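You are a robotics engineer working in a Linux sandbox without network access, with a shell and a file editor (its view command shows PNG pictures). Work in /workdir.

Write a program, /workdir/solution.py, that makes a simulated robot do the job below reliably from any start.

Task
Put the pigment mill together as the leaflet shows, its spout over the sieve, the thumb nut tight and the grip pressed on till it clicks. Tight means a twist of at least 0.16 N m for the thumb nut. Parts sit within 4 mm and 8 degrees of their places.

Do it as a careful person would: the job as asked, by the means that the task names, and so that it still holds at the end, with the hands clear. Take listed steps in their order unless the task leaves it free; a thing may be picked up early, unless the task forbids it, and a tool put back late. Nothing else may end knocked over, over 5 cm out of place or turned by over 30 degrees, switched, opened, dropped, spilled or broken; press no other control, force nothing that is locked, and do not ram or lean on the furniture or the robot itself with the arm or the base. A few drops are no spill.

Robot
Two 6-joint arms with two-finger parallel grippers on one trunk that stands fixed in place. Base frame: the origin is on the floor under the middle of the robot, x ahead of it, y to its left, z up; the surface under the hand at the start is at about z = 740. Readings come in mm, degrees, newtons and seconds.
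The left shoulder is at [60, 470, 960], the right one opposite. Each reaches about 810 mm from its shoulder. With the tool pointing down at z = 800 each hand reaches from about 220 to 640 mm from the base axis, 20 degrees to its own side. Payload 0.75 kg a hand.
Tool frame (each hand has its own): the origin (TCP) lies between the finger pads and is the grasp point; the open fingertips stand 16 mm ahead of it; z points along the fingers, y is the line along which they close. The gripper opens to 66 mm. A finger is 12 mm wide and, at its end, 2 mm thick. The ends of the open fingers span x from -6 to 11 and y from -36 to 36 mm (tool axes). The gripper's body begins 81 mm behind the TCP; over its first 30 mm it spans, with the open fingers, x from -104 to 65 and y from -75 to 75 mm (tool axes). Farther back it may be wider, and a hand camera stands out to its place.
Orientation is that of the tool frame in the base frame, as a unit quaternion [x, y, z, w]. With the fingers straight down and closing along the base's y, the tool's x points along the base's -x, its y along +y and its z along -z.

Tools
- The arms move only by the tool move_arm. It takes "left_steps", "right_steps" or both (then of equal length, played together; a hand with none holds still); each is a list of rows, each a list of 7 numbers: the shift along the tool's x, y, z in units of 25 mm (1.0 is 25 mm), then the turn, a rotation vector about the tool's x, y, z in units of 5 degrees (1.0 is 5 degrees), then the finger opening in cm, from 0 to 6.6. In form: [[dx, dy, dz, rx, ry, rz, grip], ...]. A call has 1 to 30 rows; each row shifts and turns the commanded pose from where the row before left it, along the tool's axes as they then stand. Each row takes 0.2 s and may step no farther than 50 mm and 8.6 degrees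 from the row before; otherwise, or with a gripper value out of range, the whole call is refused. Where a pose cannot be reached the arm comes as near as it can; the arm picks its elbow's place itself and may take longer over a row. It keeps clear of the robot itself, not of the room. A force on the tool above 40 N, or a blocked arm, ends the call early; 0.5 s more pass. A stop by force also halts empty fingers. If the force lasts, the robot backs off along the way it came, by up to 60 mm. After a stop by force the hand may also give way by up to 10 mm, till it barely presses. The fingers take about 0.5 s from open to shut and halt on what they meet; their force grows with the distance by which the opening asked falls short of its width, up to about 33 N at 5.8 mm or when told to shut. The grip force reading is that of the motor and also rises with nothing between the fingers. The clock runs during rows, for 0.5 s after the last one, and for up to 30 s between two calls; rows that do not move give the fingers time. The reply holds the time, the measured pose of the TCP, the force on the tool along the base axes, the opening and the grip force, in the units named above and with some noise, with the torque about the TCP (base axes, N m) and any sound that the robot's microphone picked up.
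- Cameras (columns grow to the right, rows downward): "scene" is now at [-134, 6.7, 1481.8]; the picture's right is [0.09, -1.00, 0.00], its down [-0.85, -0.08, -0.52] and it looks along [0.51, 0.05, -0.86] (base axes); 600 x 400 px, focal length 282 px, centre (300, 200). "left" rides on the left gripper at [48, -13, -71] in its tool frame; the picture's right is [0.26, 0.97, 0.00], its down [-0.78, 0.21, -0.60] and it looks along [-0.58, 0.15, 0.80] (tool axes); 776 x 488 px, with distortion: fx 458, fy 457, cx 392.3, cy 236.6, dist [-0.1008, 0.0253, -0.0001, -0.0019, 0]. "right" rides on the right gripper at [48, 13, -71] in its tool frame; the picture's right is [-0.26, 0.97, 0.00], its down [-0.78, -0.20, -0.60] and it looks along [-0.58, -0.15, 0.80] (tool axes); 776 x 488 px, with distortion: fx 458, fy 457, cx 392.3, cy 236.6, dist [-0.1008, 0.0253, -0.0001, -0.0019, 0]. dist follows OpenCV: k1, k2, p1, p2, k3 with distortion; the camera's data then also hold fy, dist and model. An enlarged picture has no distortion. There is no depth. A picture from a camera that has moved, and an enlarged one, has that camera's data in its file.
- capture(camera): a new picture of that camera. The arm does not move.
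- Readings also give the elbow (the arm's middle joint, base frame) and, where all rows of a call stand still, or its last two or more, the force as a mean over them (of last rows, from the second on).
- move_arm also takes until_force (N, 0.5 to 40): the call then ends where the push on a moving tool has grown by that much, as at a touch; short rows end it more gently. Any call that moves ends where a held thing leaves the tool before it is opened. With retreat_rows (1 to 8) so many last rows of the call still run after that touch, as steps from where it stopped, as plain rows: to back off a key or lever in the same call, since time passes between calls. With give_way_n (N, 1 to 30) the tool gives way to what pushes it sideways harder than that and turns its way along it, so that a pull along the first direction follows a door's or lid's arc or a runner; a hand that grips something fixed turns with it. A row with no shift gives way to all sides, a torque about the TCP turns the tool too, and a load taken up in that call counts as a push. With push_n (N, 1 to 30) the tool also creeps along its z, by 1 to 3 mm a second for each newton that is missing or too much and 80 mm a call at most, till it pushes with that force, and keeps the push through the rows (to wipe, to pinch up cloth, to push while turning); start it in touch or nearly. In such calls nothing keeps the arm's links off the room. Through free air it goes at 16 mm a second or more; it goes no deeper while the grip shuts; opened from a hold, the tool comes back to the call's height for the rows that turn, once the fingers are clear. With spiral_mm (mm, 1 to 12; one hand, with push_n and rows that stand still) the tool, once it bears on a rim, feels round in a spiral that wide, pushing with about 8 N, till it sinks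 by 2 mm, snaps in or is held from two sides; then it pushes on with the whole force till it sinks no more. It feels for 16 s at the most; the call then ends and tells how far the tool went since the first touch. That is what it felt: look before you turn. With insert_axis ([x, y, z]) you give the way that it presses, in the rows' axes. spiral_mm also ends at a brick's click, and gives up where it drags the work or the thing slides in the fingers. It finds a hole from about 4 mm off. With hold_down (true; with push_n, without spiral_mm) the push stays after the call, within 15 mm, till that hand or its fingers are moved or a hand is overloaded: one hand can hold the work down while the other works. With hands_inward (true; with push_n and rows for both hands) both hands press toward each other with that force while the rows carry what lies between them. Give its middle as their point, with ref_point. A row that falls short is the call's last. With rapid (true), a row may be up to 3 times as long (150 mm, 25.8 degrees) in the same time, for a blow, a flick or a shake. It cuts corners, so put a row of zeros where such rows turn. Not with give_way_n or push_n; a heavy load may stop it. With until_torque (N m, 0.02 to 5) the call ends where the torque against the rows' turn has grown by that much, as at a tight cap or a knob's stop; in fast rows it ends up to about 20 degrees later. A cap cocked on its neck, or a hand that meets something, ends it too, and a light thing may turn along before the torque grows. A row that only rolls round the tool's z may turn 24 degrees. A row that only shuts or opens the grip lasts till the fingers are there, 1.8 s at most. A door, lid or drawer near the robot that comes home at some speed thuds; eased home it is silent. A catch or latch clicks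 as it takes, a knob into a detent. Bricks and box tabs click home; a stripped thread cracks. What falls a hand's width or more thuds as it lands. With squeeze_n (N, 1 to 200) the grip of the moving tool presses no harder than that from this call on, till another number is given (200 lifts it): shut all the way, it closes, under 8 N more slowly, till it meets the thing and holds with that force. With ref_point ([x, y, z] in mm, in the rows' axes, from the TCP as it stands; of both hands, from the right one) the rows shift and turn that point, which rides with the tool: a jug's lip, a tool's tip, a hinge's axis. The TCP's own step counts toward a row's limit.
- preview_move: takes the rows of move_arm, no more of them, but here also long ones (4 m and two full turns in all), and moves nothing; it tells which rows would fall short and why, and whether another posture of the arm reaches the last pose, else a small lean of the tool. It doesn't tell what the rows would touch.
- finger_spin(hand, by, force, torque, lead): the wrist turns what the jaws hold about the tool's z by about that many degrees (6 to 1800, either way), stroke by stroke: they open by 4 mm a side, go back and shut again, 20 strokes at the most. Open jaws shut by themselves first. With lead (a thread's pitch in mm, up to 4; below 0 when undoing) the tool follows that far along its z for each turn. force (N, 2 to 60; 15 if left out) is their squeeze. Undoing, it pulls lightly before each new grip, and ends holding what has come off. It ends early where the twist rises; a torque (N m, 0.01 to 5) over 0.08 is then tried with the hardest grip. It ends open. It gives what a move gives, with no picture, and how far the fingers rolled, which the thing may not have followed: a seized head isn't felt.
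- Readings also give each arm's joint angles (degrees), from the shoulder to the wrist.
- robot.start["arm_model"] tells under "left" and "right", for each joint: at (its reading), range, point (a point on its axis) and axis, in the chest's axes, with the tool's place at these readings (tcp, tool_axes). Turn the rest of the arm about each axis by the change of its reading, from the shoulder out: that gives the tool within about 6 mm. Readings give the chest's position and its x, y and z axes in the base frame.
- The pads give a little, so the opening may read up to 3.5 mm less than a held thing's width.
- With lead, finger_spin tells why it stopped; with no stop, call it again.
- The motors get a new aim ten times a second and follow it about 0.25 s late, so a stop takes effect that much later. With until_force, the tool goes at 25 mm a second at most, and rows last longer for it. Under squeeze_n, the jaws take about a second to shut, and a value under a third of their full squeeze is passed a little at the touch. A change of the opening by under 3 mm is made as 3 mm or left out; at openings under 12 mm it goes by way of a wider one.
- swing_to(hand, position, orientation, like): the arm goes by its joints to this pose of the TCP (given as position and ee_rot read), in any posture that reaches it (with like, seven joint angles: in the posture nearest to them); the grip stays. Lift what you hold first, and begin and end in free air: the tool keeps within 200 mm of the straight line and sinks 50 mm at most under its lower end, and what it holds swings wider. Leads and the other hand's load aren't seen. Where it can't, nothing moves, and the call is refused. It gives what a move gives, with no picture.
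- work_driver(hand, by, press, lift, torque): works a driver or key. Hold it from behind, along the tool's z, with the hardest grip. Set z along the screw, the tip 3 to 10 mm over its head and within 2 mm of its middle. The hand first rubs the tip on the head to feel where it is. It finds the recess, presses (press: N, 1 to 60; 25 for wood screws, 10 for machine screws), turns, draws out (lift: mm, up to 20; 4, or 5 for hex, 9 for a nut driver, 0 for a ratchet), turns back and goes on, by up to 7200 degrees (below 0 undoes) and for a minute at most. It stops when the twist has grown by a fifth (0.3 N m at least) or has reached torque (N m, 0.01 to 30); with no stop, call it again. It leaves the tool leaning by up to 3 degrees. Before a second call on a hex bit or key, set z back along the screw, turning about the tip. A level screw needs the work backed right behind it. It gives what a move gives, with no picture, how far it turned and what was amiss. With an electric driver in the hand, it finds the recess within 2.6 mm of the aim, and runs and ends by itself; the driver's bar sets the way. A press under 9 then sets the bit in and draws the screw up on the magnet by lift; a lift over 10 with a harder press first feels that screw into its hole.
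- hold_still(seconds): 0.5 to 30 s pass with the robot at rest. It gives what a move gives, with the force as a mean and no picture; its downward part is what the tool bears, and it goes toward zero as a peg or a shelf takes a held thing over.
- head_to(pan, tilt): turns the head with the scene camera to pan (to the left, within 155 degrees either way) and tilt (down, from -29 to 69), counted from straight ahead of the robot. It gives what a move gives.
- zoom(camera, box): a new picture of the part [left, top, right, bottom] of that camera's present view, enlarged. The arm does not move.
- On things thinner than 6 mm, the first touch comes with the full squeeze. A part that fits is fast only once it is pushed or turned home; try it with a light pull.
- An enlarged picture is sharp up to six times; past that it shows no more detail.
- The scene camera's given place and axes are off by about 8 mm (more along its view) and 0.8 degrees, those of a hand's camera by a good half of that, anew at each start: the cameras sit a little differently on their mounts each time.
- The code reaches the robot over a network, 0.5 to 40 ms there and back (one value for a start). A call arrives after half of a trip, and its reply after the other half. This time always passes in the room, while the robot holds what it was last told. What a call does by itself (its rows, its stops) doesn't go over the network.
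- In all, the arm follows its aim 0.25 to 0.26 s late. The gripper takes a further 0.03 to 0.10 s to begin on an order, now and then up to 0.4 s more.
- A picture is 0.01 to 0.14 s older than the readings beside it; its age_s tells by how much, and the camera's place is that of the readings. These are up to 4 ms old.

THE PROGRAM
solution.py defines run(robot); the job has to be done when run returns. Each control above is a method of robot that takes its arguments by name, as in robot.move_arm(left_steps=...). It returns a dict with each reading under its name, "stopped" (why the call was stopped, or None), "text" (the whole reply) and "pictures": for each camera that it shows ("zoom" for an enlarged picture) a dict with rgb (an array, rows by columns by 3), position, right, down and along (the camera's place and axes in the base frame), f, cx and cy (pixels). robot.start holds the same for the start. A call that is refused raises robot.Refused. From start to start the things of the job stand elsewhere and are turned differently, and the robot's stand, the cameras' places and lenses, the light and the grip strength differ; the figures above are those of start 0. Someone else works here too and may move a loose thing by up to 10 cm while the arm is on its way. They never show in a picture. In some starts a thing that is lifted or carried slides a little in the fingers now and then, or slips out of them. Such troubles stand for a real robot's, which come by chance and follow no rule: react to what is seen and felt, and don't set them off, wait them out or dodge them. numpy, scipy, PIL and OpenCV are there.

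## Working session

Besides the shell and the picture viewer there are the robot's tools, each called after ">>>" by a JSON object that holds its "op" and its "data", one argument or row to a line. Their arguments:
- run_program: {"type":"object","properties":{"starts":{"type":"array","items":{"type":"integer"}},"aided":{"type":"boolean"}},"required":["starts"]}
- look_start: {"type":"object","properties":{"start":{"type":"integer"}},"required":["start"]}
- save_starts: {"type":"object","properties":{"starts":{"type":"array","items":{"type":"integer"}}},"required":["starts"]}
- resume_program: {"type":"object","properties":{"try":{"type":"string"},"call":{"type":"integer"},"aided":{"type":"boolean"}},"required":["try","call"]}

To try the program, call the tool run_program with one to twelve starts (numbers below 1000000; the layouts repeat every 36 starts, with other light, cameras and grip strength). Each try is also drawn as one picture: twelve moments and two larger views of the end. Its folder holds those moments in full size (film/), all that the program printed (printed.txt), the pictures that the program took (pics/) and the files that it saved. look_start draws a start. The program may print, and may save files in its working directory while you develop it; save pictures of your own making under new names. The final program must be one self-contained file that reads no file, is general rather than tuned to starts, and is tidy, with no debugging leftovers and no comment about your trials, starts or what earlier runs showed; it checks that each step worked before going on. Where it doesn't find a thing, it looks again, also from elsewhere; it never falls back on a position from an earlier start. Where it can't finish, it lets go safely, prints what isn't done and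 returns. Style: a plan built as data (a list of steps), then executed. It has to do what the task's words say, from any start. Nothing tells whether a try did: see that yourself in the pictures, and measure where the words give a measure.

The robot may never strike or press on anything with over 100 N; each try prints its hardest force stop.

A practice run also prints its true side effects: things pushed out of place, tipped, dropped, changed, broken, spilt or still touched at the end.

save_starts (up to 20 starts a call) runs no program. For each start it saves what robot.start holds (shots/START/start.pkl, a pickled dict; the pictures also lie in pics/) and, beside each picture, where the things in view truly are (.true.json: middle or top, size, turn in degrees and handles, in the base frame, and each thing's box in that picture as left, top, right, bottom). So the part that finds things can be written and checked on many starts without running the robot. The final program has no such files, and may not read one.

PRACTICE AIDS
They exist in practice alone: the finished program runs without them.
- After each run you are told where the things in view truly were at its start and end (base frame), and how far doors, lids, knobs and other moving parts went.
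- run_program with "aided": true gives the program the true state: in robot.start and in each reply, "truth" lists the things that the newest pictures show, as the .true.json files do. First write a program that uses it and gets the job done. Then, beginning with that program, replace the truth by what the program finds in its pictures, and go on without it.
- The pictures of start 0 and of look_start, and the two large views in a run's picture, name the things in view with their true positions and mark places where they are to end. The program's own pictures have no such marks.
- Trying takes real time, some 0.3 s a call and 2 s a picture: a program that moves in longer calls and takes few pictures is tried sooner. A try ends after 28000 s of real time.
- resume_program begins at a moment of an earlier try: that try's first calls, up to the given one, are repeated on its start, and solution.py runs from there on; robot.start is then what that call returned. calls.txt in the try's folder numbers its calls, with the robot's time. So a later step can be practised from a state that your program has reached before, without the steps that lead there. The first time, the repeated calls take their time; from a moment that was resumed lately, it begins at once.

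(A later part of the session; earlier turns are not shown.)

```bash
cd /workdir && ls && wc -l src/*.py dev/*.py && cat src/a_geometry.py src/b_vision.py
```

```text
data
dev
leaf.png
m.png
m2.png
m_scene.png
pics
runs
shots
solution.py
src
start0
   245 src/a_geometry.py
   213 src/b_vision.py
   201 src/c_shapes.py
   270 src/d_arm.py
   233 src/e_plan.py
    92 src/f_find.py
   263 src/g_job.py
    58 dev/base.py
     8 dev/build.py
    12 dev/crop.py
    26 dev/dyn.py
     6 dev/dyn2.py
     6 dev/e1.py
    21 dev/e2.py
    68 dev/hooks.py
   123 dev/lib.py
    11 dev/m.py
    14 dev/mont.py
     8 dev/off.py
    34 dev/pan_bundle.py
    77 dev/parts_bundle.py
     4 dev/r.py
    48 dev/replay.py
    10 dev/show.py
    33 dev/stand_bundle.py
    15 dev/t.py
  2099 total
import itertools

import cv2
import numpy as np
from scipy.optimize import least_squares
from scipy.sparse.csgraph import dijkstra
from scipy.spatial import ConvexHull
from scipy.spatial.transform import Rotation

# ----------------------------------------------------------------------------
# Poses: 4 x 4 matrices, lengths in mm, angles in degrees
# ----------------------------------------------------------------------------

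UP = np.array([0.0, 0.0, 1.0])
norm = np.linalg.norm
inv = np.linalg.inv


def unit(v):
    return np.asarray(v, float) / max(norm(v), 1e-12)


def wrap(angle, period=360.0):
    return (angle + period / 2) % period - period / 2


def pose(p=(0, 0, 0), R=None):
    T = np.eye(4)
    T[:3, 3] = p
    if R is not None:
        T[:3, :3] = R
    return T


def shift(x=0.0, y=0.0, z=0.0):
    return pose((x, y, z))


def turn(vector):
    """Pure rotation by a rotation vector."""
    return pose(R=cv2.Rodrigues(np.radians(np.asarray(vector, float)))[0])


def rx(angle):
    return turn((angle, 0, 0))


def ry(angle):
    return turn((0, angle, 0))


def rz(angle):
    return turn((0, 0, angle))


def rotvec(R):
    return Rotation.from_matrix(R[:3, :3]).as_rotvec(degrees=True)


def apply(T, points):
    return np.asarray(points, float) @ T[:3, :3].T + T[:3, 3]


def nudge(T, step):
    """T shifted by step[:3] and turned about its own origin by step[3:], in outer axes."""
    return pose(T[:3, 3] + step[:3], turn(step[3:])[:3, :3] @ T[:3, :3])


def gap(A, B):
    """The step that nudges A into B."""
    return np.r_[B[:3, 3] - A[:3, 3], rotvec(B[:3, :3] @ A[:3, :3].T)]


def lifted(T, height):
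    return shift(z=height) @ T


def heading(v):
    return np.degrees(np.arctan2(v[1], v[0]))


def angle_between(a, b):
    return np.degrees(np.arccos(np.clip(unit(a) @ unit(b), -1, 1)))


def lean(T):
    return angle_between(T[:3, 2], UP)


def turn_onto(a, b):
    """The smallest rotation that takes direction a to direction b."""
    return turn(unit(np.cross(a, b)) * angle_between(a, b))


def polygon(radius, sides, phase=0.0):
    a = np.radians(phase) + np.arange(sides) * 2 * np.pi / sides
    return radius * np.c_[np.cos(a), np.sin(a)]


def rectangle(x0, x1, y0, y1):
    return np.array([[x0, y0], [x1, y0], [x1, y1], [x0, y1]], float)


def square(side):
    return rectangle(-side / 2, side / 2, -side / 2, side / 2)


def at_height(outline, z):
    return np.c_[outline, np.full(len(outline), float(z))]


def half_spaces(points):
    planes = ConvexHull(points).equations
    return planes[np.unique(planes.round(4) + 0.0, axis=0, return_index=True)[1]]


class Shape:
    """A rigid thing: its visible edges and the convex pieces (less a hollow) that make it up."""

    SPACING = 0.6

    def __init__(self):
        self.points = np.zeros((0, 3))
        self.tangents = np.zeros((0, 3))
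        self.weights = np.zeros(0)
        self.cones = []
        self.solids = []
        self.corners = np.zeros((0, 3))

    def _add(self, points, tangents, weight):
        self.points = np.vstack([self.points, points])
        self.tangents = np.vstack([self.tangents, tangents])
        self.weights = np.r_[self.weights, np.full(len(points), float(weight))]
        return self

    def line(self, a, b, weight=1.0):
        a, b = np.array(a, float), np.array(b, float)
        n = max(1, round(norm(b - a) / self.SPACING))
        t = (np.arange(n)[:, None] + 0.5) / n
        return self._add(a + t * (b - a), np.tile(unit(b - a), (n, 1)), weight)

    def loop(self, corners, weight=1.0):
        for a, b in zip(corners, np.roll(corners, -1, axis=0)):
            self.line(a, b, weight)
        return self

    def circle(self, radius, z, centre=(0, 0), weight=1.0):
        ring = polygon(1.0, max(12, round(2 * np.pi * radius / self.SPACING)))
        return self._add(at_height(ring * radius + centre, z), at_height(ring[:, ::-1] * (-1, 1), 0), weight)

    def solid(self, corners, hollow=None):
        corners = np.asarray(corners, float)
        middle = (corners.min(0) + corners.max(0)) / 2
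        self.solids.append((half_spaces(corners), None if hollow is None else half_spaces(hollow),
                            middle, norm(corners - middle, axis=1).max()))
        self.corners = np.vstack([self.corners, corners])
        return self

    def block(self, outline, z0, z1, hollow=None):
        return self.solid(np.vstack([at_height(outline, z0), at_height(outline, z1)]), hollow)

    def prism(self, outline, z0, z1, top=1.0, foot=1.0, sides=1.0, hollow=None):
        """An upright prism; top, foot and sides weigh its edges."""
        if top:
            self.loop(at_height(outline, z1), top)
        if foot:
            self.loop(at_height(outline, z0), foot)
        for corner in outline if sides else ():
            self.line((*corner, z0), (*corner, z1), sides)
        return self.block(outline, z0, z1, hollow)

    def lathe(self, profile, rims, centre=(0, 0), hollow=None, weight=1.0):
        """A turned piece from (radius, z) pairs going up; rims weighs the circle at each pair."""
        for (radius, z), rim in zip(profile, rims):
            if rim:
                self.circle(radius, z, centre, rim)
        for (r0, z0), (r1, z1) in zip(profile, profile[1:]):
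            if z1 > z0:
                if weight:
                    self.cones.append((np.array(centre, float), r0, z0, r1, z1, weight))
                self.solid(np.vstack([at_height(polygon(r0, 20) + centre, z0),
                                      at_height(polygon(r1, 20) + centre, z1)]), hollow)
        return self

    def edges(self, eye):
        """Edge points, tangents and weights for an eye given in the shape's own frame."""
        points, tangents, weights = [self.points], [self.tangents], [self.weights]
        for centre, r0, z0, r1, z1, weight in self.cones:
            out = eye[:2] - centre
            cosine = (r0 + (r1 - r0) / (z1 - z0) * (eye[2] - z0)) / max(norm(out), 1e-6)
            if abs(cosine) >= 1:
                continue
            n = max(1, round((z1 - z0) / self.SPACING))
            t = (np.arange(n)[:, None] + 0.5) / n
            for side in (-1, 1):
                a = np.arctan2(out[1], out[0]) + side * np.arccos(cosine)
                d = np.array([np.cos(a), np.sin(a)])
                low, high = np.r_[centre + r0 * d, z0], np.r_[centre + r1 * d, z1]
                points.append(low + t * (high - low))
                tangents.append(np.tile(unit(high - low), (n, 1)))
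                weights.append(np.full(n, weight))
        return np.vstack(points), np.vstack(tangents), np.concatenate(weights)

    def hides(self, eye, points, slack=0.35):
        """Which sight lines from the eye to the points pass through the shape (own frame)."""
        rays = points - eye
        length = norm(rays, axis=1)
        rays = rays / length[:, None]
        hidden = np.zeros(len(points), bool)

        def span(planes, d, grow):
            height = planes[:, :3] @ eye + planes[:, 3] - grow
            rate = d @ planes[:, :3].T
            rate[np.abs(rate) < 1e-9] = 1e-9
            t = -height / rate
            return np.where(rate < 0, t, -np.inf).max(1), np.where(rate > 0, t, np.inf).min(1)

        for planes, hollow, middle, radius in self.solids:
            along = rays @ (middle - eye)
            near = np.flatnonzero(~hidden & (norm(middle - eye) ** 2 - along ** 2 < radius ** 2))
            if len(near):
                enter, leave = span(planes, rays[near], -slack)
                leave = np.minimum(leave, length[near])
                hit = (leave > enter) & (enter > 0)
                if hollow is not None:
                    first, last = span(hollow, rays[near], abs(slack))
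                    hit &= (first > enter) | (last < leave)
                hidden[near] = hit
        return hidden

    def clearance(self, points):
        """A lower bound of each point's distance from the shape, below zero inside (own frame)."""
        least = np.full(len(points), np.inf)
        for planes, hollow, _, _ in self.solids:
            distance = (points @ planes[:, :3].T + planes[:, 3]).max(1)
            if hollow is not None:
                distance = np.maximum(distance, -(points @ hollow[:, :3].T + hollow[:, 3]).max(1))
            least = np.minimum(least, distance)
        return least


def bore(outline, z0, z1):
    return np.vstack([at_height(outline, z0), at_height(outline, z1)])


# ----------------------------------------------------------------------------
# Seeing: shapes are fitted to the edges in pictures
# ----------------------------------------------------------------------------


class Frame:
    """A pose relative to a parent frame, with the shape that stands there."""

    def __init__(self, T, parent=None, shape=None):
        self.T, self.parent, self.shape = T.copy(), parent, shape

    @property
    def world(self):
        return self.T if self.parent is None else self.parent.world @ self.T

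    def chain(self):
        return [self] + ([] if self.parent is None else self.parent.chain())


class View:
    """A picture, with the frame of the camera that took it."""

    BINS = 8

    def __init__(self, picture, frame):
        self.frame = frame
        self.rgb = np.asarray(picture["rgb"])[..., :3]
        self.size = np.array(self.rgb.shape[1::-1])
        self.f = np.array([picture["f"], picture.get("fy", picture["f"])], float)
        self.centre = np.array([picture["cx"], picture["cy"]], float) - 0.5
        self.dist = np.array(picture["dist"], float) if picture.get("dist") is not None else np.zeros(5)
        self.log = np.log(cv2.GaussianBlur(self.rgb.astype(np.float32), (0, 0), 0.7) + 25)
        self.tones = self.log @ np.float32([[0.33, 1.3, 0.6], [0.34, -1.3, 0.6], [0.33, 0, -1.2]])
        self.maps = {}

    def pixels(self, points):
        """Pixel places of points in the world; far outside for those behind the camera."""
        p = apply(inv(self.frame.world), points)
        x, y = np.moveaxis(p[..., :2] / np.maximum(p[..., 2:], 1e-3), -1, 0)
        k1, k2, p1, p2, _ = self.dist
        r2 = np.minimum(x * x + y * y, 1.5)
        gain = 1 + k1 * r2 + k2 * r2 * r2
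        return np.stack([x * gain + 2 * p1 * x * y + p2 * (r2 + 2 * x * x),
                         y * gain + p1 * (r2 + 2 * y * y) + 2 * p2 * x * y], -1) * self.f + self.centre

    def ray(self, pixel):
        camera = np.array([[self.f[0], 0, self.centre[0]], [0, self.f[1], self.centre[1]], [0, 0, 1]])
        xy = cv2.undistortPoints(np.array(pixel, float).reshape(1, 1, 2), camera, self.dist).ravel()
        return unit(self.frame.world[:3, :3] @ np.r_[xy, 1])

    def inside(self, pixels, border=3):
        return ((pixels > border) & (pixels < self.size - 1 - border)).all(-1)

    def sample(self, image, pixels):
        flat = np.float32(pixels).reshape(len(pixels), -1, 2)
        values = cv2.remap(image, flat, None, cv2.INTER_LINEAR, borderMode=cv2.BORDER_REPLICATE)
        return values.reshape(pixels.shape[:-1] + image.shape[2:])

    def edge_maps(self, step):
        """Edge strength (0 to 1) in each direction, at one value for every step pixels."""
        if step not in self.maps:
            tones = cv2.GaussianBlur(self.tones, (0, 0), 0.6 if step <= 2 else 1.0)
            gx, gy = (cv2.Sobel(tones, cv2.CV_32F, *d, ksize=3) / 8 for d in ((1, 0), (0, 1)))
            xx, yy, xy = (gx * gx).sum(2), (gy * gy).sum(2), (gx * gy).sum(2)
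            floor = (0.022 if step <= 2 else 0.017) ** 2
            maps = []
            for a in np.arange(self.BINS) * np.pi / self.BINS:
                across = xx * np.cos(a) ** 2 + yy * np.sin(a) ** 2 + xy * np.sin(2 * a)
                strength = np.float32(np.maximum(4 * across - 3 * (xx + yy), 0) / (xx + yy + floor))
                if step > 2:
                    strength = cv2.dilate(strength, np.ones((3, 3), np.uint8) if step <= 4 else np.ones((5, 5), np.uint8))
                strength = cv2.GaussianBlur(strength, (0, 0), 0.4 * step)
                maps.append(np.ascontiguousarray(strength[::step, ::step]))
            self.maps[step] = maps
        return self.maps[step]


def visible_from(eye, points, things, own=None):
    """Which points no thing hides; things other than own may ask for a margin."""
    clear = np.ones(len(points), bool)
    for thing in things:
        back = inv(thing.world)
        slack = 0.35 if thing is own else getattr(thing.shape, "slack", 0.35)
        clear[clear] = ~thing.shape.hides(apply(back, eye), apply(back, points[clear]), slack)
    return clear


def outline(view, body, others=(), spacing=5.0, most=400, border=3):
    """The body's visible edge samples: own points, pixels, normals in the picture, weights."""
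    T = body.world
    own, tangents, weights = body.shape.edges(apply(inv(T), view.frame.world[:3, 3]))
    points = apply(T, own)
    pixels = view.pixels(points)
    run = view.pixels(points + tangents @ T[:3, :3].T * Shape.SPACING) - pixels
    length = norm(run, axis=1) * view.inside(pixels, border)
    walked = np.floor(np.cumsum(length) / max(spacing, length.sum() / (1.5 * most)))
    keep = np.flatnonzero(np.diff(walked, prepend=0) > 0)
    keep = keep[visible_from(view.frame.world[:3, 3], points[keep], [body] + [o for o in others if o is not body], body)]
    return own[keep], pixels[keep], run[keep][:, ::-1] * (1, -1) / length[keep, None], weights[keep]


def edge_peaks(view, pixels, normals, reach):
    """Along each normal: the offsets and the strengths (0 to 1) of the edges found."""
    offsets = np.arange(-reach - 2, reach + 2.1, 0.5)
    sideways = normals[:, ::-1] * (1, -1)
    grid = (pixels[:, None, None] + normals[:, None, None] * offsets[:, None, None]
            + sideways[:, None, None] * np.array([-2.0, -0.7, 0.7, 2.0])[:, None])
    tones = view.sample(view.tones, grid)
    profile = tones.mean(2)
    slope = norm(profile[:, 3:] - profile[:, :-3], axis=2) / 1.5
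    skew = norm(tones[:, :, 3] - tones[:, :, 0], axis=2)[:, 2:-3] / 4
    left, middle, right = slope[:, :-2], slope[:, 1:-1], slope[:, 2:]
    peak = (middle > left) & (middle >= right)
    between = 0.25 * (left - right) / np.minimum(left - 2 * middle + right, -1e-9)
    strength = peak * middle ** 2 / (middle ** 2 + 0.022 ** 2 + 5 * skew ** 2)
    best = np.argsort(-strength, axis=1)[:, :max(2, min(6, int(reach)))]
    places = offsets[2:-3] + 0.25 + np.clip(between, -0.25, 0.25)
    return np.take_along_axis(places, best, 1), np.take_along_axis(strength, best, 1)


def fit(pairs, spreads, things=(), reaches=(8, 4, 2), spacing=5.0, most=400):
    """Adjusts frames so that each (view, body) pair's edges match the picture.

    spreads tells for each frame how far it may be off: (mm, degrees), or six values.
    Returns each pair's share of matched edges and its count of samples."""
    loose, expected, size = list(spreads), [frame.T for frame in spreads], 6 * len(spreads)
    stiffness = np.concatenate([np.repeat(s, 6 // len(s)) for s in spreads.values()] + [[]]) ** -2.0
    scores = []
    for reach in reaches:
        terms = []
        for view, body in pairs:
            own, pixels, normals, weights = outline(view, body, things, spacing, most)
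            if len(own) < 4:
                terms.append(None)
                continue
            points = apply(body.world, own)
            slope = np.stack([((view.pixels(points + 0.01 * d) - pixels) * normals).sum(1) for d in np.eye(3)], 1) * 100
            J = np.zeros((len(own), size))
            for i, frame in enumerate(loose):
                sign = (frame in body.chain()) - (frame in view.frame.chain())
                axes = np.eye(3) if frame.parent is None else frame.parent.world[:3, :3]
                lever = np.radians(np.cross(points - frame.world[:3, 3], slope))
                J[:, 6 * i:6 * i + 6] = sign * np.c_[slope @ axes, lever @ axes]
            terms.append((J, weights, *edge_peaks(view, pixels, normals, reach)))
        drift = np.concatenate([gap(T, frame.T) for T, frame in zip(expected, loose)] + [[]])
        step = np.zeros(size)
        for width in np.geomspace(0.6 * reach, max(0.2 * reach, 0.55), 7):
            H, g, scores = np.diag(stiffness), -stiffness * drift, []
            for term in terms:
                if term is None:
                    scores.append((0.0, 0))
                    continue
                J, weights, places, strength = term
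                miss = places - (J @ step)[:, None]
                pull = strength ** 2 * np.exp(-0.5 * (miss / width) ** 2)
                trust = weights[:, None] * pull / (pull.sum(1, keepdims=True) + 0.15) / (1.0 + width ** 2)
                H = H + J.T @ (J * trust.sum(1)[:, None])
                g = g + J.T @ (trust * places).sum(1)
                match = (strength * np.exp(-0.5 * (miss / 1.0) ** 2)).max(1)
                scores.append((float(match @ weights / weights.sum()), len(J)))
            step = np.linalg.solve(H, g)
        for i, frame in enumerate(loose):
            frame.T = nudge(frame.T, step[6 * i:6 * i + 6])
    return scores


def slide(view, pixels, normals, weights, reach, step):
    """Slides an outline over the picture: the edge scores for all shifts within reach pixels."""
    maps, n = view.edge_maps(step), int(np.ceil(reach / step))
    height, width = maps[0].shape
    total = np.zeros((2 * n + 1, 2 * n + 1), np.float32)
    bins = np.round(np.arctan2(normals[:, 1], normals[:, 0]) / np.pi * View.BINS).astype(int) % View.BINS
    for (x, y), b, w in zip((np.round(pixels / step).astype(int) - n).tolist(), bins.tolist(), weights.tolist()):
        x0, y0, x1, y1 = max(x, 0), max(y, 0), min(x + 2 * n + 1, width), min(y + 2 * n + 1, height)
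        if x1 > x0 and y1 > y0:
            total[y0 - y:y1 - y, x0 - x:x1 - x] += w * maps[b][y0:y1, x0:x1]
    return total / max(weights.sum(), 1e-6)


def best_shifts(scores, step, count):
    """The highest local peaks of slide's result, as (score, shift in pixels)."""
    rows, columns = np.nonzero(scores >= cv2.dilate(scores, np.ones((5, 5), np.uint8)))
    order = np.argsort(-scores[rows, columns])[:count]
    return [(float(scores[rows[i], columns[i]]), (np.array([columns[i], rows[i]]) - len(scores) // 2) * step)
            for i in order]


def matches(view, body, things, reach, step=4, count=1):
    """Where a body's outline fits best within reach pixels: (score, its middle pixel, shift) for each place."""
    _, pixels, normals, weights = outline(view, body, things, most=250, border=-reach / 2)
    if len(pixels) < 12:
        return []
    scores = slide(view, pixels, normals, weights, reach, step)
    return [(score, pixels.mean(0), offset) for score, offset in best_shifts(scores, step, count)]


def swing_camera(view, frame, middle, offset):
    """Turns a frame about the camera so that what was expected at a pixel lies at its offset place."""
    eye = pose(view.frame.world[:3, 3])
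    frame.T = eye @ turn_onto(view.ray(middle + offset), view.ray(middle)) @ inv(eye) @ frame.T


def level_point(view, pixel, height):
    """The point at this height that a pixel shows."""
    eye, ray = view.frame.world[:3, 3], view.ray(pixel)
    return eye + ray * (height - eye[2]) / min(ray[2], -0.05)


def camera_pose(picture):
    R = np.c_[picture["right"], picture["down"], picture["along"]]
    return pose(picture["position"], Rotation.from_matrix(R).as_matrix())
```

```bash
cd /workdir && cat src/c_shapes.py src/d_arm.py
```

```text
# ----------------------------------------------------------------------------
# The mill, its surroundings and the gripper. The stand's frame has its origin
# on the spindle at the board's top, and x toward the ring.
# ----------------------------------------------------------------------------

TABLE_HEIGHT = 740.0
BOARD_THICKNESS = 12.0
BOARD = rectangle(-365, 435, -180, 120)
RING = (88.3, 0.0)
PIN = (-78.7, 0.0)
SPINDLE_TOP = 167.0
PIN_TOP = 36.0
WIDE_OPEN = 66.0


def box(x0, x1, y0, y1, z0, z1):
    return bore(rectangle(x0, x1, y0, y1), z0, z1)


def stand_shape():
    s = Shape().prism(rectangle(-54.6, 134.7, -54.5, 54.5), 0, 10.4, top=0.4, foot=0.4, sides=0)
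    s.lathe([(31.1, 11.8), (31.1, 17.2)], [1, 1], RING, bore(polygon(26.05, 20) + RING, 0, 30))
    s.circle(26.05, 17.2, RING).circle(26.05, 11.8, RING)
    s.lathe([(34, 11.8), (19.25, 23), (19.25, 65.8), (32, 65.8), (32, 69.8)], [0.5, 1, 0, 1, 1])
    s.prism(square(16), 69.8, 97).loop(at_height(square(12), 100), 0.5)
    s.solid(np.vstack([at_height(square(16), 97), at_height(square(12), 100)]))
    return s.lathe([(3.68, 100), (3.68, 164.5), (2.7, SPINDLE_TOP)], [0, 0, 1], weight=2)


def bracket_shape():
    s = Shape()
    for (x, dx), dy in itertools.product(((-56.3, -1), (136.6, 1)), (-1, 1)):
        angle = (x, 56.25 * dy) + np.array([(10.1, 10.1), (-25, 10.1), (-25, 0), (0, 0), (0, -25), (10.1, -25)]) * (dx, dy)
        s.loop(at_height(angle, 6)).loop(at_height(angle, 0), 0.5)
        s.block(angle[[0, 1, 2, 3]], 0, 6).block(angle[[0, 3, 4, 5]], 0, 6)
    return s


def board_shape():
    return Shape().prism(BOARD, -BOARD_THICKNESS, 0, foot=0.5, sides=0)


def keep_out_shape():
    """The crank's rests, and room left to the leaflet behind the board and to the clutter beside it."""
    s = Shape().solid(box(241, 256, 38, 92, 0, 10)).solid(box(339, 354, 38, 92, 0, 10))
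    s.solid(np.vstack([at_height(rectangle(-220, 300, 200, 420), -12), at_height(rectangle(-220, 300, 255, 420), 265)]))
    return s.solid(np.vstack([at_height(rectangle(-900, -435, -190, 200), -12), at_height(rectangle(-900, -490, -130, 140), 130)]))


def cup_shape():
    s = Shape().lathe([(25.35, 0), (25.35, 33.7)], [0.4, 1], hollow=bore(polygon(22.1, 20), 3.5, 60))
    return s.circle(22.1, 33.7).circle(22.1, 3.5, weight=0.2)


def sieve_shape():
    s = Shape().lathe([(20.8, 0), (20.8, 6.75), (26.1, 6.75), (26.1, 20)], [1, 0, 1, 1], hollow=bore(polygon(22.6, 20), 9.2, 60))
    return s.circle(22.6, 20).circle(22.6, 9.2, weight=0.7)


PAN_CORNERS = np.linspace(14, 346, 19)


def pan_shape():
    s = Shape()
    arc = np.c_[np.cos(np.radians(PAN_CORNERS)), np.sin(np.radians(PAN_CORNERS))]
    for radius, z, weight in ((52.5, 22.4, 1), (49.2, 22.4, 0.6), (49.2, 4.6, 0.6), (52.3, 0, 0.8)):
        for a, b in zip(at_height(arc * radius, z), at_height(arc[1:] * radius, z)):
            s.line(a, b, weight)
    for side in (-1, 1):
        outer, inner = 14.5 * side, 11.8 * side
        for y, z in ((outer, 0), (outer, 18.75), (inner, 18.75), (inner, 4.6)):
            s.line((52, y, z), (78.2, y, z))
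        s.line((78.2, outer, 0), (78.2, outer, 18.75)).line((78.2, inner, 4.6), (78.2, inner, 18.75))
    s.line((78.2, -14.5, 0), (78.2, 14.5, 0)).line((78.2, -11.8, 4.6), (78.2, 11.8, 4.6))
    s.solid(box(50, 78.2, -14.5, 14.5, 0, 18.75), box(0, 99, -11.8, 11.8, 4.6, 60))
    s.block(arc * 52.5, 0, 22.4, bore(arc * 49.2, 4.6, 60))
    return s.loop(at_height(square(16.9), 4.6), 1.5)


def bed_stone_shape():
    return Shape().lathe([(29.1, 0), (29.1, 30.8)], [1, 1]).loop(at_height(square(17.05), 30.8), 1.5)


def runner_shape():
    s = Shape().lathe([(29.05, 0), (29.05, 23.8)], [1, 1])
    return s.prism(square(23.9), 23.8, 33.6, sides=0.5).loop(at_height(square(9.4), 33.6))


def crank_shape():
    s = Shape().prism(square(37.9), 0, 11.8, hollow=bore(square(25.9), -9, 30))
    s.loop(at_height(square(25.9), 11.8)).loop(at_height(square(25.9), 0))
    s.prism(rectangle(-88.5, -18.95, -8.8, 8.8), 0, 11.5)
    s.solid(box(18.95, 26, -8.8, 8.8, 0, 11.5))
    s.lathe([(16, 0), (16, 13.75), (10, 18)], [1, 0.4, 0], (39.3, 0))
    return s.lathe([(3.9, 11.5), (3.9, 32.8), (1.9, PIN_TOP)], [0, 0, 1], PIN, weight=1.5)


def collar_shape():
    return Shape().lathe([(17.15, 0), (17.15, 13.8)], [1, 1]).circle(4.23, 13.8)


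def nut_shape():
    s = Shape().prism(polygon(16.35, 12), 4, 16.3, sides=0.3).circle(4.04, 16.3)
    return s.lathe([(10, 0), (10, 4)], [0, 0], weight=0)


def grip_shape():
    return Shape().lathe([(11.1, 0), (11.1, 24), (13.5, 32.7), (13.5, 44.6), (7.8, 50.6)], [1, 0, 0, 0.3, 0.6])


BLADE_TIP = at_height(rectangle(-2.8, 7.1, 0, 1.75), 16)
BLADE_ROOT = at_height(rectangle(-21.2, 17.1, 5.1, 24.5), -35)
FINGER_ROOT = (-28, 23, 5, 30, -70, -30)


def finger_shape(side):
    """The finger on this side of the tool's y, measured from its pad."""
    tip, root = BLADE_TIP * (1, side, 1), BLADE_ROOT * (1, side, 1)
    s = Shape().line(tip[1], tip[0]).line(tip[0], root[0]).line(tip[1], tip[2]).line(tip[2], 0.2 * tip[2] + 0.8 * root[2])
    s.solid(np.vstack([tip, root])).solid(box(*FINGER_ROOT) * (1, side, 1))
    s.slack = -0.6
    return s


def hand_boxes(side):
    """The rail, the motor, the camera and the bracket opposite it, in the tool's frame."""
    return [(-26, 26, -76, 76, -100, -70), (-30, 30, -28, 28, -165, -100),
            (26, 68, 13 * side - 16, 13 * side + 16, -90, -60), (-112, -30, -30, 30, -150, -100)]


def skin(x0, x1, y0, y1, z0, z1, spacing=15):
    """Points spread over the faces of a box."""
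    lines = [np.linspace(a, b, int(np.ceil((b - a) / spacing)) + 1) for a, b in ((x0, x1), (y0, y1), (z0, z1))]
    points = np.stack(np.meshgrid(*lines), -1).reshape(-1, 3)
    return points[((points == points.min(0)) | (points == points.max(0))).any(1)]


def gripper_feelers(side, opening):
    """Points on the gripper, each with the room that it wants around it."""
    tip, root = (np.vstack([quad, (quad + np.roll(quad, 1, 0))[1::2] / 2]) for quad in (BLADE_TIP, BLADE_ROOT))
    finger = [np.c_[tip + t * (root - tip), np.full(6, 0.3 + 2.5 * t)] for t in (0, 0.12, 0.25, 0.45, 0.7, 1)]
    finger = np.vstack(finger + [np.insert(skin(*FINGER_ROOT, spacing=18), 3, 4, 1)]) + (0, opening / 2, 0, 0)
    hand = np.insert(np.vstack([skin(*b) for b in hand_boxes(side)]), 3, 8, 1)
    return np.vstack([finger, finger * (1, -1, 1, 1), hand])


def tool_turn(azimuth, tilt):
    """The tool pointing down, then tilted toward the azimuth with its camera underneath."""
    return rz(azimuth) @ ry(-tilt) @ ry(180)


class Part(Frame):
    """A part of the mill, with its place on the stand and the ways to hold it.

    seat: its foot in the stand's frame. symmetry: the turn after which it is the same, 0 if round.
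    entry: how far above the seat it begins to fit closely; clear: where it is free of everything.
    holds: (point between the pads, tool azimuths, width there); pad: how far out on the fingers that point lies."""

    def __init__(self, name, shape, seat, symmetry, entry, clear, holds, pad):
        super().__init__(np.eye(4), shape=shape)
        self.name, self.seat, self.symmetry, self.entry, self.clear = name, shift(*seat), symmetry, entry, clear
        self.height = shape.corners[:, 2].max()
        self.radius = norm(shape.corners[:, :2], axis=1).max()
        self.middle = np.array([0, 0, self.height / 2])
        self.found = self.seated = False
        grasps, kinds, widths = [], [], []
        for i, (point, azimuths, width) in enumerate(holds):
            for azimuth, tilt in itertools.product(azimuths, np.arange(-135, 136, 7.5)):
                grasps.append(shift(*point) @ tool_turn(azimuth, tilt) @ shift(-1.5, 0, -pad))
                kinds.append((i, tilt, azimuth % symmetry if symmetry else 0))
                widths.append(width)
        self.grasps, self.widths = np.array(grasps), np.array(widths)
        self.kinds = np.unique(np.round(kinds, 3), axis=0, return_inverse=True)[1].ravel()

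    @property
    def centre(self):
        return apply(self.world, self.middle)


def mill_parts():
    around = np.arange(0, 360, 15)
    facets = (PAN_CORNERS[2:-1] + PAN_CORNERS[1:-2]) / 2
    rim = [(apply(rz(a), (50.2, 0, 14.5)), (a - 90, a + 90), 3.3) for a in facets]

    def across(z, width, azimuths=around):
        return [((0, 0, z), azimuths, width)]

    parts = [
        Part("cup", cup_shape(), (*RING, 11.8), 0, 5.4, 5.4, across(22, 50.5), 4),
        Part("sieve", sieve_shape(), (*RING, 38.8), 0, 6.75, 6.75, across(15, 52), 10.5),
        Part("pan", pan_shape(), (0, 0, 70.3), 360, 29.7, SPINDLE_TOP - 70.3, rim, 9),
        Part("bed stone", bed_stone_shape(), (0, 0, 75.9), 90, 24.1, SPINDLE_TOP - 75.9, across(21, 58), 4),
        Part("runner stone", runner_shape(), (0, 0, 107.1), 90, SPINDLE_TOP - 107.1, SPINDLE_TOP - 107.1, across(15, 58), 7),
        Part("crank", crank_shape(), (0, 0, 131), 360, 9.8, SPINDLE_TOP - 131, across(9.5, 38, (0, 180)), 12),
        Part("collar", collar_shape(), (0, 0, 143), 0, SPINDLE_TOP - 143, SPINDLE_TOP - 143, across(9.5, 34), 12),
        Part("thumb nut", nut_shape(), (0, 0, 157), 0, SPINDLE_TOP - 157, SPINDLE_TOP - 157, across(10.5, 32), 10.5),
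        Part("grip", grip_shape(), (*PIN, 142.7), 0, PIN_TOP - 11.6, PIN_TOP - 11.6, across(18, 22), 9),
    ]
    return {part.name: part for part in parts}


# ----------------------------------------------------------------------------
# The arms. Their joints are soft, have friction and read a little wrong, so
# each is led past its goal, and the readings are corrected by what the camera sees.
# ----------------------------------------------------------------------------

UPPER_ARM, FOREARM, HAND, ELBOW_SET = 305.85, 300.0, 199.7, 11.227
LOWEST = np.array([-80, -90, 29, -165, 14, -168.0])
HIGHEST = np.array([110, 63, 165, 165, 119, 168.0])
PARKED = np.array([0, -42, 115, 0, 105, 0.0])


class Trouble(Exception):
    """Something did not go as planned; the step may be tried again."""


def spins(axis, angles):
    R = np.zeros(np.shape(angles) + (3, 3))
    i, j = (axis + 1) % 3, (axis + 2) % 3
    R[..., axis, axis] = 1
    R[..., i, i] = R[..., j, j] = np.cos(np.radians(angles))
    R[..., j, i] = np.sin(np.radians(angles))
    R[..., i, j] = -R[..., j, i]
    return R


def shoulder_of(side):
    return np.array([60, -470.0 * side, 960])


def forward(side, q):
    """The tool's pose, the elbow and the wrist for joint angles (any number of sets)."""
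    q = np.moveaxis(np.asarray(q, float), -1, 0)
    waist = spins(2, side * q[0])
    elbow = shoulder_of(side) + (waist @ spins(1, q[1] + ELBOW_SET))[..., 2] * UPPER_ARM
    forearm = waist @ spins(1, q[1] + q[2])
    wrist = elbow + forearm[..., 2] * FOREARM
    T = np.zeros(q[0].shape + (4, 4))
    T[..., :3, :3] = forearm @ spins(2, side * q[3]) @ spins(1, q[4]) @ spins(2, side * q[5])
    T[..., :3, 3], T[..., 3, 3] = wrist + T[..., :3, 2] * HAND, 1
    return T, elbow, wrist


def backward(side, T):
    """Joint angles for tool poses; the elbow is straight where they are out of reach."""
    x, y, z = np.moveaxis(T[..., :3, 3] - T[..., :3, 2] * HAND - shoulder_of(side), -1, 0)
    span = np.sqrt(x * x + y * y + z * z)
    waist, slope = np.degrees(np.arctan2(y, x)), np.degrees(np.arctan2(np.hypot(x, y), z))
    upper, lower = (np.degrees(np.arccos(np.clip((a * a + span * span - b * b) / (2 * a * span), -1, 1)))
                    for a, b in ((UPPER_ARM, FOREARM), (FOREARM, UPPER_ARM)))
    M = np.swapaxes(spins(2, waist) @ spins(1, slope + lower), -1, -2) @ T[..., :3, :3]
    wrist = np.degrees([side * np.arctan2(M[..., 1, 2], M[..., 0, 2]), np.arccos(np.clip(M[..., 2, 2], -1, 1)),
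                        side * np.arctan2(M[..., 2, 1], -M[..., 2, 0])])
    return np.stack([side * waist, slope - upper - ELBOW_SET, upper + lower + ELBOW_SET, *wrist], -1)


def strain(q):
    """How awkward postures are: near a joint's end, stretched, or with a straight wrist."""
    room = np.minimum(q - LOWEST, HIGHEST - q)
    cost = (np.maximum(1 - room / (15, 8, 40, 40, 16, 30), 0) ** 2) @ (2, 2, 4, 2, 2, 2)
    return np.where(room.min(-1) < 0, np.inf, cost)


def eased(count):
    """Shares of a way for so many rows, starting and ending slowly."""
    speed = np.minimum(np.minimum(np.arange(count) + 0.5, count - 0.5 - np.arange(count)), 3)
    return np.cumsum(speed) / speed.sum()


class Arm:
    FRICTION = np.array([0.2, 0.2, 0.38, 0.1, 0.1, 0.22])
    CALIBRATION_SPREAD = np.r_[[3.0] * 6, [1.5] * 3, [0.3] * 3, 10, 10, 4, 0.3, 0.3, 0.6]

    def __init__(self, link, name):
        self.link, self.name, self.side = link, name, -1 if name == "left" else 1
        self.calibration, self.sightings, self.trim = np.zeros(18), [], np.eye(4)
        self.tool = Frame(np.eye(4), shape=Shape())
        for limits in hand_boxes(self.side):
            self.tool.shape.solid(box(*limits))
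        self.fingers = [Frame(np.eye(4), parent=self.tool, shape=finger_shape(side)) for side in (-1, 1)]
        self.limb = Shape().solid(box(-38, 38, -38, 38, -40, 335))
        self.held, self.opening = None, WIDE_OPEN
        self.way, self.extra = np.zeros(6), np.zeros((2, 6))
        self.read(link.robot.start)
        self.aim = forward(self.side, self.q)[0]
        self.camera = Frame(inv(self.aim) @ camera_pose(link.robot.start["pictures"][name]), parent=self.tool)

    def read(self, reply):
        """Takes in the readings, using the tool's pose to refine the joint angles."""
        q = np.delete(reply[self.name + "_joint angles"], 2)
        told = pose(reply[self.name + "_position"], Rotation.from_quat(reply[self.name + "_ee_rot"]).as_matrix())
        poses = forward(self.side, q + 0.01 * np.eye(7, 6, -1))[0]
        weights = np.repeat([0.6, 1.0], 3)
        J = np.array([gap(poses[0], T) for T in poses[1:]]).T * 100 * weights[:, None]
        self.q = q + np.linalg.solve(J.T @ J + np.eye(6), J.T @ (gap(poses[0], told) * weights))
        self.width = reply[self.name + "_width"]
        self.tool.T = self.tool_at(self.q)
        for finger, side in zip(self.fingers, (-1, 1)):
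            finger.T = shift(y=side * self.width / 2)

    def corrections(self, calibration=None):
        c = self.calibration if calibration is None else calibration
        shoulder = pose(shoulder_of(self.side))
        return nudge(shoulder, c[12:]) @ inv(shoulder), c[:6], nudge(np.eye(4), c[6:12])

    def tool_at(self, q):
        """Where the tool truly is when the joints read q."""
        base, offsets, tip = self.corrections()
        return self.trim @ base @ forward(self.side, q + offsets)[0] @ tip

    def joints_for(self, T):
        base, offsets, tip = self.corrections()
        return backward(self.side, inv(self.trim @ base) @ T @ inv(tip)) - offsets

    def calibrate(self, seen, focus):
        """Learns from the tool's pose as seen against something at the focus."""
        self.sightings.append((self.q, seen, pose(focus)))

        def misses(calibration):
            base, offsets, tip = self.corrections(calibration)
            tools = base @ forward(self.side, np.array([s[0] for s in self.sightings]) + offsets)[0] @ tip
            gaps = [gap(mark, T @ inv(true) @ mark) for T, (_, true, mark) in zip(tools, self.sightings)]
            return np.r_[np.ravel(np.array(gaps) / np.repeat([0.5, 0.15], 3)), calibration / self.CALIBRATION_SPREAD]

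        result = least_squares(misses, self.calibration, loss="soft_l1", f_scale=2, x_scale=self.CALIBRATION_SPREAD, ftol=1e-4)
        self.calibration, self.trim = result.x, np.eye(4)
        self.tool.T = self.tool_at(self.q)
        log(self.name, 'calibration', self.calibration, 'rms', np.sqrt((result.fun[:-18].reshape(-1, 6) ** 2).mean(0)) * np.repeat([0.5, 0.15], 3))  #DEV

    def set_trim(self, seen):
        """Makes the model agree with the tool's pose as seen, for the small moves that follow."""
        self.trim = seen @ inv(self.tool_at(self.q)) @ self.trim
        self.tool.T = self.tool_at(self.q)

    def feelers(self, q, opening, load=None):
        """Points on the arm and on a load (given in the tool's frame) for each posture, with their radii."""
        q = np.atleast_2d(q)
        tools = self.tool_at(q)
        own = gripper_feelers(self.side, opening)
        if load is not None:
            own = np.vstack([own, np.insert(load, 3, 1.0, 1)])
        _, elbow, wrist = forward(self.side, q + self.calibration[:6])
        joints = (np.broadcast_to(shoulder_of(self.side), elbow.shape), elbow, wrist)
        limbs = [a + t * (b - a) for a, b in zip(joints, joints[1:]) for t in np.linspace(0.25, 1, 7)]
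        points = own[:, :3] @ np.swapaxes(tools[:, :3, :3], 1, 2) + tools[:, None, :3, 3]
        return np.concatenate([points, np.stack(limbs, 1)], 1), np.r_[own[:, 3], np.full(len(limbs), 52.0)]

    def bodies(self, q=None):
        """The arm as solid things, as it stands or at joint angles q."""
        _, elbow, wrist = forward(self.side, (self.q if q is None else q) + self.calibration[:6])
        limbs = [Frame(pose(a) @ turn_onto(UP, b - a), shape=self.limb) for a, b in ((shoulder_of(self.side), elbow), (elbow, wrist))]
        if q is None:
            return [self.tool, *self.fingers, *limbs]
        tool = Frame(self.tool_at(q), shape=self.tool.shape)
        return [tool, *(Frame(f.T, parent=tool, shape=f.shape) for f in self.fingers), *limbs]

    def lead(self, q):
        """How far the command has to run ahead for the joints to slide on at q."""
        reach = norm((forward(self.side, q)[0][:3, 3] - shoulder_of(self.side))[:2])
        load = np.array([0, 0.0012 * (reach - 100), 0, 0, 0, 0])
        extra = self.extra[0] + (self.extra[1] - self.extra[0]) * (self.way + 1) / 2
        return (self.FRICTION + load) * self.way + (0, 0.2, -0.05, 0, 0, 0) - load + extra

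    def rows_to(self, target):
        """The rows that take the commanded pose to the target."""
        step = gap(self.aim, target)
        count = int(max(norm(step[:3]) / 48, norm(step[3:]) / 8.3)) + 1
        rows, start = [], self.aim
        for i in range(1, count + 1):
            following = nudge(start, step * i / count)
            relative = inv(self.aim) @ following
            rows.append([*(relative[:3, 3] / 25).tolist(), *(rotvec(relative) / 5).tolist(), float(self.opening) / 10])
            self.aim = following
        return rows

    def follow(self, path, rest=0, learn=True, **options):
        """Runs the joints through the path, one entry a row, then rests for some rows."""
        rows, last = [], self.q
        first = last  #DEV
        for q in path:
            self.way = np.clip(self.way + (q - last) / 0.04, -1, 1)
            rows += self.rows_to(forward(self.side, q + self.lead(q))[0])
            last = q
        rows += [[0.0] * 6 + [float(self.opening) / 10]] * rest
        for i in range(0, len(rows), 30):
            reply = self.link.call("move_arm", **{self.name + "_steps": rows[i:i + 30]}, **options)
            if reply["stopped"]:
                self.take_stock()
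                raise Trouble(f"the {self.name} arm was stopped: {reply['stopped']}")
        miss = last - self.q
        if np.abs(miss).max() > 4:
            log('fell short', miss, reply['text'][-600:])  #DEV
            self.take_stock()
            raise Trouble(f"the {self.name} arm fell short")
        if len(path): DEV.setdefault('lag', []).append((self.side, self.q, lag(self), self.way, last - first, self.held and (self.held.name, self.held.centre), learn))  #DEV
        if learn and len(path):
            self.extra += 0.3 * np.clip(miss, -0.6, 0.6) * np.array([self.way == -1, self.way == 1])
        return reply

    def take_stock(self):
        """Sets the commanded pose to where the arm is."""
        self.way = np.zeros(6)
        self.aim = forward(self.side, self.q + self.lead(self.q))[0]
        try:
            self.link.call("swing_to", hand=self.name, position=self.aim[:3, 3].tolist(), like=np.insert(self.q, 2, 0).tolist(),
                           orientation=Rotation.from_matrix(self.aim[:3, :3]).as_quat().tolist())
        except self.link.robot.Refused:
            self.link.call("hold_still", seconds=0.5)

    def run(self, corners, pace=1.0, rest=2):
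        """Goes through joint postures, easing into each."""
        path, last = [], self.q
        for q in corners:
            tools = self.tool_at(np.linspace(last, q, 9))
            steps = np.array([gap(a, b) for a, b in zip(tools, tools[1:])]) * 8
            rows = max(norm(steps[:, :3], axis=1).max() / 36, norm(steps[:, 3:], axis=1).max() / 7.5, np.abs(q - last).max() / 9)
            path += [last + t * (q - last) for t in eased(int(rows / pace) + 3)]
            last = q
        self.follow(path, rest)

    def line(self, target, step=8.0, rest=1, learn=True, **options):
        """Goes straight to a tool pose, by at most step mm a row."""
        start = self.tool_at(self.q)
        way = gap(start, target)
        count = int(max(norm(way[:3]) / step, norm(way[3:]) / (0.4 * step))) + 2
        path = self.joints_for(np.array([nudge(start, way * t) for t in eased(count)]))
        if (path < LOWEST - (5, 5, 9, 5, 8, 4)).any() or (path > HIGHEST + 4).any():
            raise Trouble(f"the {self.name} arm cannot reach that")
        return self.follow(path, rest, learn, **options)

    def settle(self, target, within=0.7, tries=4, step=8.0):
        """Goes straight to a tool pose in free air and corrects what is left."""
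        for _ in range(tries):
            self.line(target, step)
            miss = gap(self.tool.T, target)
            log('  settle', miss)  #DEV
            if norm(miss[:3]) < within and norm(miss[3:]) < within:
                break

    def grip(self, opening, rest=1, **options):
        self.opening = opening
        return self.follow([], rest, **options)

    def look(self, box=None):
        """A picture from the hand's camera, or an enlarged part of it."""
        return View(self.link.picture(self.name, box), self.camera)


class Link:
    """The way to the robot; it hands each reply's readings to the arms."""

    def __init__(self, robot):
        self.robot = robot
        self.arms = [Arm(self, name) for name in ("left", "right")]
        self.clicks = 0

    def call(self, control, **arguments):
        reply = getattr(self.robot, control)(**arguments)
        if "left_position" in reply:
            for arm in self.arms:
                arm.read(reply)
        self.clicks += "click" in reply["text"].lower()
        dev_reply(control, arguments, reply)  #DEV
        return reply

    def picture(self, camera, box=None):
        if box is None:
            return self.call("capture", camera=camera)["pictures"][camera]
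        return self.call("zoom", camera=camera, box=[float(v) for v in box])["pictures"]["zoom"]
```

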